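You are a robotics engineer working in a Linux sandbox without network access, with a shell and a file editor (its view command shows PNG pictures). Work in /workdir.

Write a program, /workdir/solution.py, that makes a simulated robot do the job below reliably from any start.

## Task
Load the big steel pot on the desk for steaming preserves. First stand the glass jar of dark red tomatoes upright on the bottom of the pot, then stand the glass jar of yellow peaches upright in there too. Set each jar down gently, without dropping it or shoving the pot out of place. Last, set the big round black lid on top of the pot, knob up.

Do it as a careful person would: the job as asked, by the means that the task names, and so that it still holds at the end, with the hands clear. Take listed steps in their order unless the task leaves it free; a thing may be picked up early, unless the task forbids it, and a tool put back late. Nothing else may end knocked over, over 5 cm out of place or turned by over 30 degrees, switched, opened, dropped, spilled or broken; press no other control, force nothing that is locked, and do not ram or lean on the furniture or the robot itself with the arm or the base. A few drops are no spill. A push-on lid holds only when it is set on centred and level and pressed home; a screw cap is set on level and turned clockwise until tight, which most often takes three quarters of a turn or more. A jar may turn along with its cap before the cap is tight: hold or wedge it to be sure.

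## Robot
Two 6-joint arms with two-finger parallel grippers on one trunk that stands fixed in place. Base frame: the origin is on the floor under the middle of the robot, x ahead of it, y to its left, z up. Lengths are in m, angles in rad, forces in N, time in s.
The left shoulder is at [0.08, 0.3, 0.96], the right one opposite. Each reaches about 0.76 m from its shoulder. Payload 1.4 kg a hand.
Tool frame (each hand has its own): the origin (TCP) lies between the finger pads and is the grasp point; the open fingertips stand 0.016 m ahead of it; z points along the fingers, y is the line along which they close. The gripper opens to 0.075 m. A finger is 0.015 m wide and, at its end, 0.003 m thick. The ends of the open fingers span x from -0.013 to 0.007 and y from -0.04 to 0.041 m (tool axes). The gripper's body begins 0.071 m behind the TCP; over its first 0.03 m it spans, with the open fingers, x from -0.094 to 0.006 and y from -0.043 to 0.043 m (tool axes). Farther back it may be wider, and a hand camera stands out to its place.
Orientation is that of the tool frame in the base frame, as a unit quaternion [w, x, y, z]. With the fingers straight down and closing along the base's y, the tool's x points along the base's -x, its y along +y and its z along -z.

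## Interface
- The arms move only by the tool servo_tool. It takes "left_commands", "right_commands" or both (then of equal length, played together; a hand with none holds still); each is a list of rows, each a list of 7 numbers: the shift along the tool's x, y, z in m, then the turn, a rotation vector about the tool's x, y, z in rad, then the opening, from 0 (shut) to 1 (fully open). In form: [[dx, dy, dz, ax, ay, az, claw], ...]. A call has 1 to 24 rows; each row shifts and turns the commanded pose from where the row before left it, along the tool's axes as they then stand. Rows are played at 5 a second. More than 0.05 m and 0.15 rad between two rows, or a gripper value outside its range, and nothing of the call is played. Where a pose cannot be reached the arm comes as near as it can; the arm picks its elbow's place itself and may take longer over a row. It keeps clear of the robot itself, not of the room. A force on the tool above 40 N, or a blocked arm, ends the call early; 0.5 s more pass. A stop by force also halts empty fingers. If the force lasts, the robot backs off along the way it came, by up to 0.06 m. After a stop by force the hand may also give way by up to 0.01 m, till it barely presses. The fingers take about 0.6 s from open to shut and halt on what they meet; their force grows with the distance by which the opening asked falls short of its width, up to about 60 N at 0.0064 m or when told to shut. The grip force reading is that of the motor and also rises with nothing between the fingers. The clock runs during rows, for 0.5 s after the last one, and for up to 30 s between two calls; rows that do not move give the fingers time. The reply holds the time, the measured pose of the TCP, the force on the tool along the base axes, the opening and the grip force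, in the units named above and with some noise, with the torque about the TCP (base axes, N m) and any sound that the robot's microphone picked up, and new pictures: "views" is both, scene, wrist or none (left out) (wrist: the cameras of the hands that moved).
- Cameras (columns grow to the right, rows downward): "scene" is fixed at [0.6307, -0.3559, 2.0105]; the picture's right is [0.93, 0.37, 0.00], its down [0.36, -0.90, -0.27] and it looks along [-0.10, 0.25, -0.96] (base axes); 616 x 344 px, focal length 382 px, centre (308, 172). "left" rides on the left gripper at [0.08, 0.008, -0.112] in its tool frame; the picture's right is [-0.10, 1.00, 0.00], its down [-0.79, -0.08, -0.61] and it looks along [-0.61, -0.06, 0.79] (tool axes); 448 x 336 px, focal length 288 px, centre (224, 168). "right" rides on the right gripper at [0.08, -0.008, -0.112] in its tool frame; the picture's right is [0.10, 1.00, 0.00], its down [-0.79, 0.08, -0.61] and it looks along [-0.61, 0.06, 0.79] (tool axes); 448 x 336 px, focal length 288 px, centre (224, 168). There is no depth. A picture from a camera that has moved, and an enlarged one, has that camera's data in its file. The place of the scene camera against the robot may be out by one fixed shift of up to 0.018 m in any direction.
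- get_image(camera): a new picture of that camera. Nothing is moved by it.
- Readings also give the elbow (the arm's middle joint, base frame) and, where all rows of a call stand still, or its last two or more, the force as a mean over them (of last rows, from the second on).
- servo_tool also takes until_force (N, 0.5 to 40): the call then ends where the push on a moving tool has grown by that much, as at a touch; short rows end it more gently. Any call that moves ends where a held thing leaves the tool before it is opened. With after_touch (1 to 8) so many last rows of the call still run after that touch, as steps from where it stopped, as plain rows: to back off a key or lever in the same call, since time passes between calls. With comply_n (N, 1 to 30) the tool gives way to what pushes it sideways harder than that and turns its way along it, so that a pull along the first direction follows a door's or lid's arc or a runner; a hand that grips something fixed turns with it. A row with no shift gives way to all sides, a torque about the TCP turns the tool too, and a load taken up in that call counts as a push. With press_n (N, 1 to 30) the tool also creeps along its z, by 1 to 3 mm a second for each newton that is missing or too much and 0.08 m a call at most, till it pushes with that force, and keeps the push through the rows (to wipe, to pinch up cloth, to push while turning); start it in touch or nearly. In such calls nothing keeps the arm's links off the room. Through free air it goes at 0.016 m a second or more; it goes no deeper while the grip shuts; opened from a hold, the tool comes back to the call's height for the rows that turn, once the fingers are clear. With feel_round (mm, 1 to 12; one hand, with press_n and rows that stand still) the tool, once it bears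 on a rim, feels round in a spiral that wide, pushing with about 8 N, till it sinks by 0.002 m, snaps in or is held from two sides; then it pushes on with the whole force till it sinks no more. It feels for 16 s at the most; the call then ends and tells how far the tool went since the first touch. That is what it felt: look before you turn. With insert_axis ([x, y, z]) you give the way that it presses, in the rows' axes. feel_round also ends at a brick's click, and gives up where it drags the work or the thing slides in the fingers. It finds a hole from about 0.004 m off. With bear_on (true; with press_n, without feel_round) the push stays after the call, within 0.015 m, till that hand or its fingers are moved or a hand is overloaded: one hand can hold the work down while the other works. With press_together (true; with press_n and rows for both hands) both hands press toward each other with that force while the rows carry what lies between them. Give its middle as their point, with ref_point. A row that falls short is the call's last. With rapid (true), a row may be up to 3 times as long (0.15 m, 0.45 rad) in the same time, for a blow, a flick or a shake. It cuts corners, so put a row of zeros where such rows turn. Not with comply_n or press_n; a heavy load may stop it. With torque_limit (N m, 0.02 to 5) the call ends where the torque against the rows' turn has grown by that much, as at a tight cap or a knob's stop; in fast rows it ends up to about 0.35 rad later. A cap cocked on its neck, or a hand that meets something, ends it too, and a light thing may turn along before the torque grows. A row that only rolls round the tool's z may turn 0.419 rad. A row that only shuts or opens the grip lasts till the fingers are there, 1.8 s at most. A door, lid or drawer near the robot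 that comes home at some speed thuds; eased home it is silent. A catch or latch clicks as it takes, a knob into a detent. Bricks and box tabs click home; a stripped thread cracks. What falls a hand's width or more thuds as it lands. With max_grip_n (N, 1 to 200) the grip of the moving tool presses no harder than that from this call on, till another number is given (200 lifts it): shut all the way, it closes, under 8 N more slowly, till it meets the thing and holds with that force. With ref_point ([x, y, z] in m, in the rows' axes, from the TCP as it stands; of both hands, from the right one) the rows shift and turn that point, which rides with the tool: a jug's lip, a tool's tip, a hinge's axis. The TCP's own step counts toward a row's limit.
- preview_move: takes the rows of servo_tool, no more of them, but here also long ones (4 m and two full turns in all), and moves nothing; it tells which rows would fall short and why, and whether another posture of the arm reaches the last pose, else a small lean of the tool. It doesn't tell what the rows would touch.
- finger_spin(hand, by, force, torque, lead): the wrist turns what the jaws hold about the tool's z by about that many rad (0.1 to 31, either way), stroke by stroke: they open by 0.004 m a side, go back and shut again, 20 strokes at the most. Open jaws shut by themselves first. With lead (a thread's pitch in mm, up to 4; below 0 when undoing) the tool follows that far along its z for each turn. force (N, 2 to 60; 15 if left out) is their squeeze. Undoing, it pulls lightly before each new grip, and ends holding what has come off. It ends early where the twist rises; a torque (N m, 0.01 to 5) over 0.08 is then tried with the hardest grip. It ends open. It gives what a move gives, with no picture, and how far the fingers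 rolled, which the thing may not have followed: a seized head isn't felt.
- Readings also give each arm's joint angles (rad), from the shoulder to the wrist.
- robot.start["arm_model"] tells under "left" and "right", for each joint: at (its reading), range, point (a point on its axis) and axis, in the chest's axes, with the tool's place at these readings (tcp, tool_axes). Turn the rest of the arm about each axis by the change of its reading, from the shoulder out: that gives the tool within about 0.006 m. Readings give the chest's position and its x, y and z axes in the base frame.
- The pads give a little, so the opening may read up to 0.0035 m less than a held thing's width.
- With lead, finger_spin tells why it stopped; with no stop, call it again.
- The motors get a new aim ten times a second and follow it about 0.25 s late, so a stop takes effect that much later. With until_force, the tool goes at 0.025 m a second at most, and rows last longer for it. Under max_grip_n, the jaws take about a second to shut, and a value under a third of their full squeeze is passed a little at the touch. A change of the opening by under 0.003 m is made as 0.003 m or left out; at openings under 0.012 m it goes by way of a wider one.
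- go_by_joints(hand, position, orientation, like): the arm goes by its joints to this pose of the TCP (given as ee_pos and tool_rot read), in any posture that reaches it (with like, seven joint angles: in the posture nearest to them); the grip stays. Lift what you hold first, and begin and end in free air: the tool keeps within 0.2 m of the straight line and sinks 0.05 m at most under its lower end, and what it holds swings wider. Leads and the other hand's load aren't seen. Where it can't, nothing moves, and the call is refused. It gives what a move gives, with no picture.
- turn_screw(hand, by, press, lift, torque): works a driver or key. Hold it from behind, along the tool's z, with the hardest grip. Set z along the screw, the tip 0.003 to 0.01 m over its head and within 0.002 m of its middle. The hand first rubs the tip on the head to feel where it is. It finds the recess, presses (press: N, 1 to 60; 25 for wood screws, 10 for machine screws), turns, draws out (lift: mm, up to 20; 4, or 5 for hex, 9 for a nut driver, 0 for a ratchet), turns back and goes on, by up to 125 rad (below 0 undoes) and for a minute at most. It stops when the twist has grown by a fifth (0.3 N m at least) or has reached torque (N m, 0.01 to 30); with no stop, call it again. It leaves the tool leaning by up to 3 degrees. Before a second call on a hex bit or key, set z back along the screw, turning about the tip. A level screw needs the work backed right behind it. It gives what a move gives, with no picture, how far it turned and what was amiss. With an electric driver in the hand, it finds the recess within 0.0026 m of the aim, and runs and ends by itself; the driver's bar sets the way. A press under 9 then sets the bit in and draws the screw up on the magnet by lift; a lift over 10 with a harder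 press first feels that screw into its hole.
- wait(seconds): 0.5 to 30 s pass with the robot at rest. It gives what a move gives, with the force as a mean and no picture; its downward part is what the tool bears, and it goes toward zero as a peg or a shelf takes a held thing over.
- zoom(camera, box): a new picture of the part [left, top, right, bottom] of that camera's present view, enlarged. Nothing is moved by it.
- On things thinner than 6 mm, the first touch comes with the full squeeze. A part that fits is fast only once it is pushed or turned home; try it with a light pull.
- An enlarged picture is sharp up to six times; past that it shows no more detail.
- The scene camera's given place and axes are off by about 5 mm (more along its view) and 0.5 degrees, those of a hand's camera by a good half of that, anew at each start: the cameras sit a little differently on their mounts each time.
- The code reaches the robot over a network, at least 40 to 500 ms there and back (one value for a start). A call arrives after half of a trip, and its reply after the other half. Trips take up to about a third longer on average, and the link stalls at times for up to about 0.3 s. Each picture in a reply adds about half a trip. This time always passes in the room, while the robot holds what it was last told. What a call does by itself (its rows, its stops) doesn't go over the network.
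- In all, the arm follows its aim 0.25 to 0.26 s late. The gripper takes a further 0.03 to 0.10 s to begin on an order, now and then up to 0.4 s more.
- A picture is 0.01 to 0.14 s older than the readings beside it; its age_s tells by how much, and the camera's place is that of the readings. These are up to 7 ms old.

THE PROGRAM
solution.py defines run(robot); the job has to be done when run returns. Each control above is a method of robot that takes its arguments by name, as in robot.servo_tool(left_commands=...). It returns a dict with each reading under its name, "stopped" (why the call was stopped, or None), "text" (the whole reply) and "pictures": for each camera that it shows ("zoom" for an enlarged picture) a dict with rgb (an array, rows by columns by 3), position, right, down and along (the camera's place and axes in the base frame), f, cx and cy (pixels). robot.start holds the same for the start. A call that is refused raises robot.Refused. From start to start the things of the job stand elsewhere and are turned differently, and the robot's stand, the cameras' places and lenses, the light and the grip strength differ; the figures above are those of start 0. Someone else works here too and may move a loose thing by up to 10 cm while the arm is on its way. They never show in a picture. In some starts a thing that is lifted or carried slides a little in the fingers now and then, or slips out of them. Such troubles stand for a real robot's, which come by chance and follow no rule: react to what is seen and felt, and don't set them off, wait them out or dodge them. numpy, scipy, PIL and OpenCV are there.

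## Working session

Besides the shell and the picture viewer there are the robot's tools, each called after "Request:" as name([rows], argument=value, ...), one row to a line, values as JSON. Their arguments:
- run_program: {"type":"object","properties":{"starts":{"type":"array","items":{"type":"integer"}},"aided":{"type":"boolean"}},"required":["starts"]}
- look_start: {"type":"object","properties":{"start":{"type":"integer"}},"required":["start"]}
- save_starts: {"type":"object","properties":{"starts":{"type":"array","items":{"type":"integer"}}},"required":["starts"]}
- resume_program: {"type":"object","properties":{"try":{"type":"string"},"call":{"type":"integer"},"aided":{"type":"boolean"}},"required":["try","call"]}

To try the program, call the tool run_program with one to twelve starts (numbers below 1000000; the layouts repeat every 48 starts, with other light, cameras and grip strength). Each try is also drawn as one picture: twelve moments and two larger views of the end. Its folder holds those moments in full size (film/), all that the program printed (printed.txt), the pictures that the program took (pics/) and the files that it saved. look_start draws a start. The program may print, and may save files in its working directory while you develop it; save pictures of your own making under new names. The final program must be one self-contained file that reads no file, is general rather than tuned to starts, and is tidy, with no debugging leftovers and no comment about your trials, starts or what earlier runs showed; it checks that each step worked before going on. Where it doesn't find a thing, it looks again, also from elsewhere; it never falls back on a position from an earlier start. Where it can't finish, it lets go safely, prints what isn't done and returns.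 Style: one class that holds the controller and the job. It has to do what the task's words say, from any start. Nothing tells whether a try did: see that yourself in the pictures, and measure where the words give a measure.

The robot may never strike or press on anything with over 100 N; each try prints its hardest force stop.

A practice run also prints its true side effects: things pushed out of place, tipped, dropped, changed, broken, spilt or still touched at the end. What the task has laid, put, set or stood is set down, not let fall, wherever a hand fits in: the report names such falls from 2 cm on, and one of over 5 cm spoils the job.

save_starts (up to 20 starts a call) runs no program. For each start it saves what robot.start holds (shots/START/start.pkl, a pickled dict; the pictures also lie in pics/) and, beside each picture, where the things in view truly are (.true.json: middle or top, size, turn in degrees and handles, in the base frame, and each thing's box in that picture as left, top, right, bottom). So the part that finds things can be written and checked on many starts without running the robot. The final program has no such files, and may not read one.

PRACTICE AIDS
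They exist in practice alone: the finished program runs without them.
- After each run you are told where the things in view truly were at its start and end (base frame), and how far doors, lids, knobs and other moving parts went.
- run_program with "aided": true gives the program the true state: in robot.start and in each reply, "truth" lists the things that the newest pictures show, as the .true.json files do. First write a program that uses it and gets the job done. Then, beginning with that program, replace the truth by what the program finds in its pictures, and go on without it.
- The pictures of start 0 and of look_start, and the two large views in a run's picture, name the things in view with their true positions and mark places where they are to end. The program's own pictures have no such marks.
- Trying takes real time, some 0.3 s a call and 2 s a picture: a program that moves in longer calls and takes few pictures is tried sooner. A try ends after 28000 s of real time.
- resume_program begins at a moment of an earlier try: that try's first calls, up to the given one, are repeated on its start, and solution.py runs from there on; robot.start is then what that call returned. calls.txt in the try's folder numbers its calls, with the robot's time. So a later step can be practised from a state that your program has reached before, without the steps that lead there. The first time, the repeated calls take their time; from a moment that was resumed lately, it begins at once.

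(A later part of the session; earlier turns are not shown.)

```bash
cd /workdir; cat > /tmp/a.py <<'E'
import pickle,json,numpy as np
from PIL import Image,ImageDraw
for s in range(60):
    d=pickle.load(open(f'shots/{s}/start.pkl','rb'))
    t=json.load(open(f'shots/{s}/pics/000_scene.true.json'))['things']
    o=f'{s} cam{np.round(d["pictures"]["scene"]["position"],2)} f{d["pictures"]["scene"]["f"]:.0f} chest{np.round(d["chest position"],2)} L{np.round(d["left_ee_pos"],2)} R{np.round(d["right_ee_pos"],2)}\n    '
    for x in t:
        o+=f' | {x["name"][:3] if "jar" in x["name"] else x["name"][-3:]} {x.get("centre",x.get("top"))} {x["size"]} {x["yaw"]}' if 'centre' in x else ''
    print(o)
for k in range(3):
    M=Image.new('RGB',(616*3,344*4))
    for i in range(12):
        s=k*12+i
        im=Image.fromarray(pickle.load(open(f'shots/{s}/start.pkl','rb'))['pictures']['scene']['rgb'])
        ImageDraw.Draw(im).text((5,5),str(s),fill='red')
        M.paste(im,(i%3*616,i//3*344))
    M.save(f'/tmp/m{k}.png')
E
python3 /tmp/a.py
```

```text
0 cam[ 0.63 -0.36  2.01] f382 chest[0.   0.   0.96] L[0.4  0.3  0.89] R[ 0.28 -0.58  0.89]
     | pre [0.546, -0.457, 0.82] [0.082, 0.082, 0.13] -123.0 | pre [0.6, -0.301, 0.82] [0.082, 0.082, 0.13] -18.0 | lid [0.599, 0.32, 0.787] [0.302, 0.302, 0.065] -107.0 | pot [0.629, -0.057, 0.865] [0.292, 0.36, 0.22] 93.0
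1 cam[ 0.49 -0.33  2.03] f336 chest[0.   0.   0.96] L[0.4  0.3  0.89] R[ 0.27 -0.58  0.88]
     | pre [0.424, -0.474, 0.82] [0.082, 0.082, 0.13] 96.0 | pre [0.555, -0.333, 0.82] [0.082, 0.082, 0.13] 36.0 | lid [0.555, 0.309, 0.787] [0.302, 0.302, 0.065] -16.0 | pot [0.58, -0.071, 0.865] [0.292, 0.36, 0.22] -94.0 | oll [0.81, 0.475, 0.895] [0.11, 0.107, 0.28] 0.0
2 cam[ 0.62 -0.35  2.  ] f404 chest[-0.    0.    0.96] L[0.4  0.3  0.89] R[ 0.26 -0.6   0.89]
     | pre [0.506, -0.408, 0.82] [0.082, 0.082, 0.13] 146.0 | pre [0.62, -0.427, 0.82] [0.082, 0.082, 0.13] -89.0 | lid [0.596, 0.276, 0.787] [0.302, 0.302, 0.065] -89.0 | pot [0.608, -0.138, 0.865] [0.292, 0.36, 0.22] -102.0
3 cam[ 0.59 -0.21  2.05] f330 chest[-0.   -0.    0.96] L[0.4  0.3  0.89] R[ 0.25 -0.59  0.89]
     | pre [0.489, -0.485, 0.82] [0.082, 0.082, 0.13] -152.0 | pre [0.657, -0.475, 0.82] [0.082, 0.082, 0.13] -173.0 | lid [0.649, 0.259, 0.787] [0.302, 0.302, 0.065] -100.0 | pot [0.664, -0.113, 0.865] [0.292, 0.36, 0.22] -91.0
4 cam[ 0.44 -0.13  2.03] f370 chest[0.   0.   0.96] L[0.4  0.3  0.89] R[ 0.26 -0.59  0.89]
     | pre [0.489, -0.378, 0.82] [0.082, 0.082, 0.13] -106.0 | pre [0.612, -0.382, 0.82] [0.082, 0.082, 0.13] -50.0 | lid [0.529, 0.261, 0.787] [0.302, 0.302, 0.065] -105.0 | pot [0.55, -0.13, 0.865] [0.292, 0.36, 0.22] 0.0
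5 cam[ 0.55 -0.35  2.01] f336 chest[ 0.   -0.    0.96] L[0.4  0.3  0.89] R[ 0.25 -0.6   0.89]
     | pre [0.568, -0.535, 0.82] [0.082, 0.082, 0.13] 109.0 | pre [0.68, -0.41, 0.82] [0.082, 0.082, 0.13] 0.0 | lid [0.594, 0.258, 0.787] [0.302, 0.302, 0.065] -8.0 | pot [0.633, -0.17, 0.865] [0.292, 0.36, 0.22] 2.0
6 cam[ 0.42 -0.22  2.06] f325 chest[-0.    0.    0.96] L[0.4  0.3  0.89] R[ 0.23 -0.62  0.89]
     | pre [0.408, -0.536, 0.82] [0.082, 0.082, 0.13] -159.0 | pre [0.57, -0.449, 0.82] [0.082, 0.082, 0.13] -83.0 | lid [0.562, 0.27, 0.787] [0.302, 0.302, 0.065] -84.0 | pot [0.529, -0.163, 0.865] [0.292, 0.36, 0.22] 107.0 | ool [0.745, 0.524, 0.996] [0.196, 0.196, 0.064] 0.0 | oll [0.81, 0.425, 0.895] [0.11, 0.107, 0.28] 0.0
7 cam[ 0.68 -0.24  2.02] f354 chest[-0.   -0.    0.96] L[0.4  0.3  0.89] R[ 0.23 -0.61  0.88]
     | pre [0.525, -0.496, 0.82] [0.082, 0.082, 0.13] 3.0 | pre [0.669, -0.496, 0.82] [0.082, 0.082, 0.13] -81.0 | lid [0.54, 0.211, 0.787] [0.302, 0.302, 0.065] -95.0 | pot [0.675, -0.219, 0.865] [0.292, 0.36, 0.22] -94.0
8 cam[ 0.34 -0.37  1.97] f378 chest[ 0.   -0.    0.96] L[0.4  0.3  0.89] R[ 0.26 -0.59  0.89]
     | pre [0.483, -0.374, 0.82] [0.082, 0.082, 0.13] 9.0 | pre [0.61, -0.471, 0.82] [0.082, 0.082, 0.13] -34.0 | lid [0.53, 0.276, 0.787] [0.302, 0.302, 0.065] -90.0 | pot [0.52, -0.089, 0.865] [0.292, 0.36, 0.22] 81.0
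9 cam[ 0.68 -0.33  2.  ] f390 chest[-0.    0.    0.96] L[0.39 0.3  0.89] R[ 0.25 -0.6   0.88]
     | pre [0.536, -0.528, 0.82] [0.082, 0.082, 0.13] -108.0 | pre [0.664, -0.49, 0.82] [0.082, 0.082, 0.13] -132.0 | lid [0.631, 0.255, 0.787] [0.302, 0.302, 0.065] -5.0 | pot [0.679, -0.136, 0.865] [0.292, 0.36, 0.22] -2.0
10 cam[ 0.46 -0.22  2.02] f365 chest[ 0.   -0.    0.96] L[0.4  0.3  0.89] R[ 0.4  -0.3   0.89]
     | pre [0.41, -0.459, 0.82] [0.082, 0.082, 0.13] -101.0 | pre [0.614, -0.476, 0.82] [0.082, 0.082, 0.13] -84.0 | lid [0.628, 0.291, 0.787] [0.302, 0.302, 0.065] -89.0 | pot [0.608, -0.135, 0.865] [0.292, 0.36, 0.22] -73.0
11 cam[ 0.58 -0.35  1.98] f320 chest[0.   0.   0.96] L[0.4  0.3  0.89] R[ 0.24 -0.6   0.89]
     | pre [0.426, -0.396, 0.82] [0.082, 0.082, 0.13] -4.0 | pre [0.536, -0.5, 0.82] [0.082, 0.082, 0.13] 24.0 | lid [0.507, 0.278, 0.787] [0.302, 0.302, 0.065] -89.0 | pot [0.504, -0.125, 0.865] [0.292, 0.36, 0.22] 102.0 | oll [0.81, 0.475, 0.895] [0.11, 0.107, 0.28] 0.0
12 cam[ 0.69 -0.31  2.01] f316 chest[-0.   -0.    0.96] L[0.4  0.3  0.88] R[ 0.22 -0.61  0.88]
     | pre [0.47, -0.497, 0.82] [0.082, 0.082, 0.13] -6.0 | pre [0.659, -0.584, 0.82] [0.082, 0.082, 0.13] 134.0 | lid [0.59, 0.203, 0.787] [0.302, 0.302, 0.065] 7.0 | pot [0.62, -0.193, 0.865] [0.292, 0.36, 0.22] -5.0
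13 cam[ 0.54 -0.27  2.01] f296 chest[-0.    0.    0.96] L[0.39 0.3  0.89] R[ 0.23 -0.61  0.89]
     | pre [0.445, -0.426, 0.82] [0.082, 0.082, 0.13] 161.0 | pre [0.568, -0.559, 0.82] [0.082, 0.082, 0.13] 35.0 | lid [0.535, 0.219, 0.787] [0.302, 0.302, 0.065] 92.0 | pot [0.546, -0.14, 0.865] [0.292, 0.36, 0.22] 178.0 | ool [0.795, 0.474, 0.996] [0.196, 0.196, 0.064] 0.0
14 cam[ 0.48 -0.43  1.97] f366 chest[-0.    0.    0.96] L[0.4  0.3  0.89] R[ 0.28 -0.58  0.89]
     | pre [0.477, -0.397, 0.82] [0.082, 0.082, 0.13] 99.0 | pre [0.605, -0.352, 0.82] [0.082, 0.082, 0.13] 31.0 | lid [0.526, 0.304, 0.787] [0.302, 0.302, 0.065] 10.0 | pot [0.562, -0.063, 0.865] [0.292, 0.36, 0.22] -180.0
15 cam[ 0.36 -0.47  1.95] f378 chest[-0.   -0.    0.96] L[0.4  0.3  0.89] R[ 0.22 -0.61  0.89]
     | pre [0.444, -0.453, 0.82] [0.082, 0.082, 0.13] -2.0 | pre [0.578, -0.509, 0.82] [0.082, 0.082, 0.13] -8.0 | lid [0.529, 0.186, 0.787] [0.302, 0.302, 0.065] -173.0 | pot [0.622, -0.199, 0.865] [0.292, 0.36, 0.22] -7.0
16 cam[ 0.56 -0.34  1.98] f313 chest[ 0.   -0.    0.96] L[0.4  0.3  0.89] R[ 0.31 -0.3   0.88]
     | pre [0.439, -0.472, 0.82] [0.082, 0.082, 0.13] -96.0 | pre [0.61, -0.526, 0.82] [0.082, 0.082, 0.13] -99.0 | lid [0.548, 0.176, 0.787] [0.302, 0.302, 0.065] -154.0 | pot [0.607, -0.25, 0.865] [0.292, 0.36, 0.22] 96.0
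17 cam[ 0.53 -0.29  2.01] f340 chest[-0.    0.    0.96] L[0.39 0.3  0.89] R[ 0.25 -0.6   0.89]
     | pre [0.505, -0.472, 0.82] [0.082, 0.082, 0.13] 148.0 | pre [0.627, -0.376, 0.82] [0.082, 0.082, 0.13] -166.0 | lid [0.551, 0.25, 0.787] [0.302, 0.302, 0.065] 94.0 | pot [0.519, -0.138, 0.865] [0.292, 0.36, 0.22] -84.0
18 cam[ 0.6  -0.27  2.03] f375 chest[ 0.   -0.    0.96] L[0.4  0.3  0.89] R[ 0.24 -0.6   0.89]
     | pre [0.479, -0.506, 0.82] [0.082, 0.082, 0.13] -96.0 | pre [0.664, -0.443, 0.82] [0.082, 0.082, 0.13] -1.0 | lid [0.575, 0.293, 0.787] [0.302, 0.302, 0.065] 176.0 | pot [0.627, -0.189, 0.865] [0.292, 0.36, 0.22] -95.0
19 cam[ 0.39 -0.33  2.03] f358 chest[-0.   -0.    0.96] L[0.4  0.3  0.88] R[ 0.24 -0.6   0.89]
     | pre [0.433, -0.455, 0.82] [0.082, 0.082, 0.13] 81.0 | pre [0.556, -0.381, 0.82] [0.082, 0.082, 0.13] -36.0 | lid [0.56, 0.283, 0.787] [0.302, 0.302, 0.065] 101.0 | pot [0.467, -0.13, 0.865] [0.292, 0.36, 0.22] -81.0 | ool [0.745, 0.524, 0.996] [0.196, 0.196, 0.064] 0.0 | oll [0.81, 0.425, 0.895] [0.11, 0.107, 0.28] 0.0
20 cam[ 0.59 -0.12  2.3 ] f473 chest[ 0.   -0.    0.96] L[0.4  0.3  0.89] R[ 0.4  -0.3   0.88]
     | pre [0.415, -0.433, 0.82] [0.082, 0.082, 0.13] -94.0 | pre [0.593, -0.379, 0.82] [0.082, 0.082, 0.13] 126.0 | lid [0.504, 0.25, 0.787] [0.302, 0.302, 0.065] 7.0 | pot [0.614, -0.11, 0.865] [0.292, 0.36, 0.22] 78.0
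21 cam[ 0.42 -0.47  2.  ] f324 chest[0.   0.   0.96] L[0.4  0.3  0.88] R[ 0.22 -0.61  0.89]
     | pre [0.503, -0.579, 0.82] [0.082, 0.082, 0.13] 47.0 | pre [0.678, -0.477, 0.82] [0.082, 0.082, 0.13] -15.0 | lid [0.615, 0.228, 0.787] [0.302, 0.302, 0.065] -13.0 | pot [0.627, -0.21, 0.865] [0.292, 0.36, 0.22] -177.0
22 cam[ 0.65 -0.48  1.96] f394 chest[-0.   -0.    0.96] L[0.4  0.3  0.89] R[ 0.27 -0.59  0.89]
     | pre [0.486, -0.385, 0.82] [0.082, 0.082, 0.13] 108.0 | pre [0.653, -0.419, 0.82] [0.082, 0.082, 0.13] -133.0 | lid [0.654, 0.284, 0.787] [0.302, 0.302, 0.065] -89.0 | pot [0.619, -0.111, 0.865] [0.292, 0.36, 0.22] -97.0
23 cam[ 0.45 -0.29  2.  ] f388 chest[ 0.   -0.    0.96] L[0.39 0.3  0.89] R[ 0.23 -0.61  0.89]
     | pre [0.543, -0.445, 0.82] [0.082, 0.082, 0.13] 151.0 | pre [0.662, -0.494, 0.82] [0.082, 0.082, 0.13] 105.0 | lid [0.628, 0.186, 0.787] [0.302, 0.302, 0.065] -86.0 | pot [0.576, -0.193, 0.865] [0.292, 0.36, 0.22] -98.0
24 cam[-0.56 -0.96  1.5 ] f473 chest[-0.   -0.    0.96] L[0.4  0.3  0.89] R[ 0.38 -0.41  0.89]
     | pre [0.419, -0.486, 0.82] [0.082, 0.082, 0.13] 115.0 | pre [0.566, -0.595, 0.82] [0.082, 0.082, 0.13] -26.0 | lid [0.544, 0.234, 0.787] [0.302, 0.302, 0.065] -81.0 | pot [0.52, -0.166, 0.865] [0.292, 0.36, 0.22] 177.0 | ool [0.745, 0.474, 0.996] [0.196, 0.196, 0.064] 0.0 | oll [0.81, 0.375, 0.895] [0.11, 0.107, 0.28] 0.0
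25 cam[ 0.45 -0.4   2.  ] f360 chest[-0.    0.    0.96] L[0.4  0.3  0.89] R[ 0.27 -0.59  0.89]
     | pre [0.48, -0.413, 0.82] [0.082, 0.082, 0.13] -76.0 | pre [0.62, -0.374, 0.82] [0.082, 0.082, 0.13] 107.0 | lid [0.613, 0.311, 0.787] [0.302, 0.302, 0.065] -82.0 | pot [0.589, -0.091, 0.865] [0.292, 0.36, 0.22] -106.0
26 cam[ 0.4  -0.48  1.96] f336 chest[-0.   -0.    0.96] L[0.4  0.3  0.89] R[ 0.24 -0.61  0.89]
     | pre [0.509, -0.481, 0.82] [0.082, 0.082, 0.13] -78.0 | pre [0.563, -0.376, 0.82] [0.082, 0.082, 0.13] -88.0 | lid [0.547, 0.287, 0.787] [0.302, 0.302, 0.065] -5.0 | pot [0.496, -0.148, 0.865] [0.292, 0.36, 0.22] -83.0 | ool [0.745, 0.524, 0.996] [0.196, 0.196, 0.064] 0.0 | oll [0.81, 0.425, 0.895] [0.11, 0.107, 0.28] 0.0
27 cam[ 0.74 -0.3   2.  ] f328 chest[ 0.   -0.    0.96] L[0.4  0.3  0.89] R[ 0.25 -0.6   0.88]
     | pre [0.477, -0.391, 0.82] [0.082, 0.082, 0.13] -91.0 | pre [0.679, -0.524, 0.82] [0.082, 0.082, 0.13] 68.0 | lid [0.548, 0.255, 0.787] [0.302, 0.302, 0.065] -100.0 | pot [0.643, -0.124, 0.865] [0.292, 0.36, 0.22] 79.0
28 cam[ 0.51 -0.21  2.03] f343 chest[-0.   -0.    0.96] L[0.4  0.3  0.88] R[ 0.31 -0.3   0.88]
     | pre [0.417, -0.489, 0.82] [0.082, 0.082, 0.13] -110.0 | pre [0.613, -0.456, 0.82] [0.082, 0.082, 0.13] -20.0 | lid [0.576, 0.273, 0.787] [0.302, 0.302, 0.065] -107.0 | pot [0.579, -0.163, 0.865] [0.292, 0.36, 0.22] 76.0
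29 cam[ 0.55 -0.49  1.93] f305 chest[ 0.   -0.    0.96] L[0.4  0.3  0.89] R[ 0.24 -0.6   0.89]
     | pre [0.577, -0.399, 0.82] [0.082, 0.082, 0.13] 7.0 | pre [0.637, -0.537, 0.82] [0.082, 0.082, 0.13] -137.0 | lid [0.541, 0.223, 0.787] [0.302, 0.302, 0.065] -179.0 | pot [0.542, -0.144, 0.865] [0.292, 0.36, 0.22] -1.0
30 cam[ 0.52 -0.29  2.  ] f305 chest[0.   0.   0.96] L[0.4  0.3  0.89] R[ 0.23 -0.61  0.89]
     | pre [0.511, -0.527, 0.82] [0.082, 0.082, 0.13] -88.0 | pre [0.572, -0.394, 0.82] [0.082, 0.082, 0.13] 40.0 | lid [0.49, 0.233, 0.787] [0.302, 0.302, 0.065] -92.0 | pot [0.541, -0.147, 0.865] [0.292, 0.36, 0.22] 97.0 | ool [0.745, 0.524, 0.996] [0.196, 0.196, 0.064] 0.0 | oll [0.81, 0.425, 0.895] [0.11, 0.107, 0.28] 0.0
31 cam[ 0.35 -0.25  2.03] f352 chest[-0.   -0.    0.96] L[0.4  0.3  0.89] R[ 0.21 -0.62  0.89]
     | pre [0.367, -0.523, 0.82] [0.082, 0.082, 0.13] -97.0 | pre [0.54, -0.498, 0.82] [0.082, 0.082, 0.13] -116.0 | lid [0.496, 0.242, 0.787] [0.302, 0.302, 0.065] -172.0 | pot [0.532, -0.192, 0.865] [0.292, 0.36, 0.22] 174.0 | oll [0.81, 0.425, 0.895] [0.11, 0.107, 0.28] 0.0
32 cam[ 0.48 -0.23  2.03] f373 chest[0.   0.   0.96] L[0.4  0.3  0.88] R[ 0.2  -0.62  0.89]
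     | pre [0.423, -0.541, 0.82] [0.082, 0.082, 0.13] 134.0 | pre [0.585, -0.45, 0.82] [0.082, 0.082, 0.13] 167.0 | lid [0.627, 0.178, 0.787] [0.302, 0.302, 0.065] -178.0 | pot [0.523, -0.234, 0.865] [0.292, 0.36, 0.22] 92.0 | ool [0.795, 0.474, 0.996] [0.196, 0.196, 0.064] 0.0
33 cam[ 0.45 -0.32  2.02] f326 chest[0.   0.   0.96] L[0.4  0.3  0.88] R[ 0.26 -0.59  0.88]
     | pre [0.522, -0.385, 0.82] [0.082, 0.082, 0.13] 111.0 | pre [0.56, -0.515, 0.82] [0.082, 0.082, 0.13] 84.0 | lid [0.611, 0.297, 0.787] [0.302, 0.302, 0.065] -96.0 | pot [0.572, -0.07, 0.865] [0.292, 0.36, 0.22] 78.0
34 cam[ 0.54 -0.17  2.03] f343 chest[-0.   -0.    0.96] L[0.4  0.3  0.89] R[ 0.26 -0.6   0.89]
     | pre [0.463, -0.398, 0.82] [0.082, 0.082, 0.13] -9.0 | pre [0.659, -0.417, 0.82] [0.082, 0.082, 0.13] 18.0 | lid [0.592, 0.235, 0.787] [0.302, 0.302, 0.065] -5.0 | pot [0.614, -0.147, 0.865] [0.292, 0.36, 0.22] -93.0
35 cam[ 0.56 -0.4   1.99] f319 chest[0.   0.   0.96] L[0.4  0.3  0.88] R[ 0.22 -0.61  0.89]
     | pre [0.493, -0.552, 0.82] [0.082, 0.082, 0.13] -76.0 | pre [0.618, -0.509, 0.82] [0.082, 0.082, 0.13] 9.0 | lid [0.56, 0.239, 0.787] [0.302, 0.302, 0.065] -97.0 | pot [0.54, -0.166, 0.865] [0.292, 0.36, 0.22] 84.0
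36 cam[ 0.64 -0.16  2.01] f351 chest[0.   0.   0.96] L[0.4  0.3  0.88] R[ 0.25 -0.6   0.89]
     | pre [0.49, -0.403, 0.82] [0.082, 0.082, 0.13] 51.0 | pre [0.657, -0.446, 0.82] [0.082, 0.082, 0.13] 70.0 | lid [0.593, 0.23, 0.787] [0.302, 0.302, 0.065] -7.0 | pot [0.597, -0.153, 0.865] [0.292, 0.36, 0.22] 80.0
37 cam[ 0.53 -0.37  2.  ] f354 chest[ 0.   -0.    0.96] L[0.4  0.3  0.89] R[ 0.24 -0.6   0.89]
     | pre [0.472, -0.439, 0.82] [0.082, 0.082, 0.13] 82.0 | pre [0.606, -0.484, 0.82] [0.082, 0.082, 0.13] 18.0 | lid [0.588, 0.263, 0.787] [0.302, 0.302, 0.065] 103.0 | pot [0.579, -0.13, 0.865] [0.292, 0.36, 0.22] -111.0
38 cam[ 0.56 -0.5   1.98] f380 chest[0.   0.   0.96] L[0.4  0.3  0.89] R[ 0.22 -0.62  0.89]
     | pre [0.439, -0.524, 0.82] [0.082, 0.082, 0.13] 161.0 | pre [0.587, -0.444, 0.82] [0.082, 0.082, 0.13] -4.0 | lid [0.628, 0.249, 0.787] [0.302, 0.302, 0.065] 178.0 | pot [0.493, -0.187, 0.865] [0.292, 0.36, 0.22] 4.0 | ool [0.795, 0.474, 0.996] [0.196, 0.196, 0.064] 0.0
39 cam[ 0.5  -0.19  2.02] f379 chest[ 0.   -0.    0.96] L[0.4  0.3  0.88] R[ 0.29 -0.57  0.89]
     | pre [0.445, -0.39, 0.82] [0.082, 0.082, 0.13] 74.0 | pre [0.616, -0.313, 0.82] [0.082, 0.082, 0.13] -134.0 | lid [0.508, 0.338, 0.787] [0.302, 0.302, 0.065] 88.0 | pot [0.598, -0.025, 0.865] [0.292, 0.36, 0.22] 99.0
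40 cam[ 0.5  -0.38  2.01] f346 chest[0.   0.   0.96] L[0.39 0.3  0.89] R[ 0.26 -0.59  0.89]
     | pre [0.46, -0.403, 0.82] [0.082, 0.082, 0.13] 110.0 | pre [0.593, -0.441, 0.82] [0.082, 0.082, 0.13] 58.0 | lid [0.505, 0.327, 0.787] [0.302, 0.302, 0.065] -80.0 | pot [0.61, -0.1, 0.865] [0.292, 0.36, 0.22] 30.0
41 cam[ 0.47 -0.35  2.  ] f325 chest[-0.    0.    0.96] L[0.4  0.3  0.89] R[ 0.23 -0.61  0.89]
     | pre [0.424, -0.518, 0.82] [0.082, 0.082, 0.13] -4.0 | pre [0.575, -0.461, 0.82] [0.082, 0.082, 0.13] 170.0 | lid [0.564, 0.262, 0.787] [0.302, 0.302, 0.065] 79.0 | pot [0.568, -0.141, 0.865] [0.292, 0.36, 0.22] 62.0 | ool [0.745, 0.524, 0.996] [0.196, 0.196, 0.064] 0.0 | oll [0.81, 0.425, 0.895] [0.11, 0.107, 0.28] 0.0
42 cam[ 0.61 -0.44  1.94] f342 chest[-0.    0.    0.96] L[0.4 0.3 0.9] R[ 0.25 -0.6   0.89]
     | pre [0.474, -0.384, 0.82] [0.082, 0.082, 0.13] 51.0 | pre [0.613, -0.428, 0.82] [0.082, 0.082, 0.13] -13.0 | lid [0.503, 0.248, 0.787] [0.302, 0.302, 0.065] 174.0 | pot [0.574, -0.151, 0.865] [0.292, 0.36, 0.22] -91.0
43 cam[ 0.38 -0.43  1.97] f343 chest[-0.    0.    0.96] L[0.39 0.3  0.89] R[ 0.26 -0.59  0.89]
     | pre [0.426, -0.426, 0.82] [0.082, 0.082, 0.13] 29.0 | pre [0.598, -0.481, 0.82] [0.082, 0.082, 0.13] -92.0 | lid [0.522, 0.33, 0.787] [0.302, 0.302, 0.065] 91.0 | pot [0.525, -0.075, 0.865] [0.292, 0.36, 0.22] -27.0
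44 cam[ 0.62 -0.44  1.98] f363 chest[-0.    0.    0.96] L[0.4  0.3  0.89] R[ 0.25 -0.6   0.89]
     | pre [0.56, -0.42, 0.82] [0.082, 0.082, 0.13] 4.0 | pre [0.676, -0.471, 0.82] [0.082, 0.082, 0.13] -151.0 | lid [0.615, 0.241, 0.787] [0.302, 0.302, 0.065] -87.0 | pot [0.657, -0.176, 0.865] [0.292, 0.36, 0.22] -82.0
45 cam[ 0.54 -0.41  1.99] f370 chest[ 0.   -0.    0.96] L[0.4  0.3  0.88] R[ 0.24 -0.6   0.89]
     | pre [0.419, -0.407, 0.82] [0.082, 0.082, 0.13] 9.0 | pre [0.555, -0.43, 0.82] [0.082, 0.082, 0.13] -74.0 | lid [0.559, 0.208, 0.787] [0.302, 0.302, 0.065] 10.0 | pot [0.572, -0.154, 0.865] [0.292, 0.36, 0.22] 90.0 | ool [0.745, 0.474, 0.996] [0.196, 0.196, 0.064] 0.0 | oll [0.81, 0.375, 0.895] [0.11, 0.107, 0.28] 0.0
46 cam[ 0.35 -0.43  1.99] f322 chest[-0.   -0.    0.96] L[0.4  0.3  0.88] R[ 0.24 -0.6   0.89]
     | pre [0.456, -0.541, 0.82] [0.082, 0.082, 0.13] 128.0 | pre [0.601, -0.398, 0.82] [0.082, 0.082, 0.13] 0.0 | lid [0.582, 0.283, 0.787] [0.302, 0.302, 0.065] -102.0 | pot [0.588, -0.151, 0.865] [0.292, 0.36, 0.22] -1.0
47 cam[ 0.39 -0.31  2.01] f363 chest[0.   0.   0.96] L[0.39 0.3  0.89] R[ 0.25 -0.6   0.88]
     | pre [0.493, -0.446, 0.82] [0.082, 0.082, 0.13] 99.0 | pre [0.601, -0.463, 0.82] [0.082, 0.082, 0.13] -4.0 | lid [0.505, 0.257, 0.787] [0.302, 0.302, 0.065] -102.0 | pot [0.63, -0.146, 0.865] [0.292, 0.36, 0.22] -92.0
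48 cam[ 0.58 -0.27  2.04] f369 chest[-0.   -0.    0.96] L[0.4  0.3  0.88] R[ 0.28 -0.58  0.89]
     | pre [0.546, -0.457, 0.82] [0.082, 0.082, 0.13] -123.0 | pre [0.6, -0.301, 0.82] [0.082, 0.082, 0.13] -18.0 | lid [0.599, 0.32, 0.787] [0.302, 0.302, 0.065] -107.0 | pot [0.629, -0.057, 0.865] [0.292, 0.36, 0.22] 93.0
49 cam[ 0.61 -0.37  2.01] f374 chest[-0.   -0.    0.96] L[0.4  0.3  0.88] R[ 0.27 -0.59  0.89]
     | pre [0.424, -0.474, 0.82] [0.082, 0.082, 0.13] 96.0 | pre [0.555, -0.333, 0.82] [0.082, 0.082, 0.13] 36.0 | lid [0.555, 0.309, 0.787] [0.302, 0.302, 0.065] -16.0 | pot [0.58, -0.071, 0.865] [0.292, 0.36, 0.22] -94.0 | oll [0.81, 0.475, 0.895] [0.11, 0.107, 0.28] 0.0
50 cam[ 0.47 -0.33  2.  ] f368 chest[-0.   -0.    0.96] L[0.4  0.3  0.89] R[ 0.26 -0.6   0.89]
     | pre [0.506, -0.408, 0.82] [0.082, 0.082, 0.13] 146.0 | pre [0.62, -0.427, 0.82] [0.082, 0.082, 0.13] -89.0 | lid [0.596, 0.276, 0.787] [0.302, 0.302, 0.065] -89.0 | pot [0.608, -0.138, 0.865] [0.292, 0.36, 0.22] -102.0
51 cam[ 0.52 -0.46  1.98] f348 chest[0.   0.   0.96] L[0.4  0.3  0.89] R[ 0.25 -0.59  0.89]
     | pre [0.489, -0.485, 0.82] [0.082, 0.082, 0.13] -152.0 | pre [0.657, -0.475, 0.82] [0.082, 0.082, 0.13] -173.0 | lid [0.649, 0.259, 0.787] [0.302, 0.302, 0.065] -100.0 | pot [0.664, -0.113, 0.865] [0.292, 0.36, 0.22] -91.0
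52 cam[ 0.4  -0.38  1.98] f395 chest[-0.   -0.    0.96] L[0.4  0.3  0.89] R[ 0.26 -0.59  0.89]
     | pre [0.489, -0.378, 0.82] [0.082, 0.082, 0.13] -106.0 | pre [0.612, -0.382, 0.82] [0.082, 0.082, 0.13] -50.0 | lid [0.529, 0.261, 0.787] [0.302, 0.302, 0.065] -105.0 | pot [0.55, -0.13, 0.865] [0.292, 0.36, 0.22] 0.0
53 cam[ 0.69 -0.41  1.98] f385 chest[-0.   -0.    0.96] L[0.4  0.3  0.88] R[ 0.25 -0.6   0.89]
     | pre [0.568, -0.535, 0.82] [0.082, 0.082, 0.13] 109.0 | pre [0.68, -0.41, 0.82] [0.082, 0.082, 0.13] 0.0 | lid [0.594, 0.258, 0.787] [0.302, 0.302, 0.065] -8.0 | pot [0.633, -0.17, 0.865] [0.292, 0.36, 0.22] 2.0
54 cam[ 0.43 -0.31  2.04] f318 chest[-0.    0.    0.96] L[0.4  0.3  0.89] R[ 0.22 -0.62  0.89]
     | pre [0.408, -0.536, 0.82] [0.082, 0.082, 0.13] -159.0 | pre [0.57, -0.449, 0.82] [0.082, 0.082, 0.13] -83.0 | lid [0.562, 0.27, 0.787] [0.302, 0.302, 0.065] -84.0 | pot [0.529, -0.163, 0.865] [0.292, 0.36, 0.22] 107.0 | ool [0.745, 0.524, 0.996] [0.196, 0.196, 0.064] 0.0 | oll [0.81, 0.425, 0.895] [0.11, 0.107, 0.28] 0.0
55 cam[ 0.56 -0.2   2.04] f310 chest[-0.   -0.    0.96] L[0.4  0.3  0.89] R[ 0.23 -0.61  0.88]
     | pre [0.525, -0.496, 0.82] [0.082, 0.082, 0.13] 3.0 | pre [0.669, -0.496, 0.82] [0.082, 0.082, 0.13] -81.0 | lid [0.54, 0.211, 0.787] [0.302, 0.302, 0.065] -95.0 | pot [0.675, -0.219, 0.865] [0.292, 0.36, 0.22] -94.0
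56 cam[ 0.4  -0.3   1.99] f364 chest[ 0.   -0.    0.96] L[0.4  0.3  0.89] R[ 0.26 -0.59  0.89]
     | pre [0.483, -0.374, 0.82] [0.082, 0.082, 0.13] 9.0 | pre [0.61, -0.471, 0.82] [0.082, 0.082, 0.13] -34.0 | lid [0.53, 0.276, 0.787] [0.302, 0.302, 0.065] -90.0 | pot [0.52, -0.089, 0.865] [0.292, 0.36, 0.22] 81.0
57 cam[ 0.54 -0.2   2.03] f318 chest[-0.    0.    0.96] L[0.39 0.3  0.89] R[ 0.25 -0.6   0.88]
     | pre [0.536, -0.528, 0.82] [0.082, 0.082, 0.13] -108.0 | pre [0.664, -0.49, 0.82] [0.082, 0.082, 0.13] -132.0 | lid [0.631, 0.255, 0.787] [0.302, 0.302, 0.065] -5.0 | pot [0.679, -0.136, 0.865] [0.292, 0.36, 0.22] -2.0
58 cam[ 0.35 -0.35  1.98] f326 chest[0.   0.   0.96] L[0.4  0.3  0.89] R[ 0.4  -0.3   0.89]
     | pre [0.41, -0.459, 0.82] [0.082, 0.082, 0.13] -101.0 | pre [0.614, -0.476, 0.82] [0.082, 0.082, 0.13] -84.0 | lid [0.628, 0.291, 0.787] [0.302, 0.302, 0.065] -89.0 | pot [0.608, -0.135, 0.865] [0.292, 0.36, 0.22] -73.0
59 cam[ 0.48 -0.19  2.02] f309 chest[-0.    0.    0.96] L[0.4  0.3  0.89] R[ 0.24 -0.6   0.89]
     | pre [0.426, -0.396, 0.82] [0.082, 0.082, 0.13] -4.0 | pre [0.536, -0.5, 0.82] [0.082, 0.082, 0.13] 24.0 | lid [0.507, 0.278, 0.787] [0.302, 0.302, 0.065] -89.0 | pot [0.504, -0.125, 0.865] [0.292, 0.36, 0.22] 102.0 | oll [0.81, 0.475, 0.895] [0.11, 0.107, 0.28] 0.0
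```

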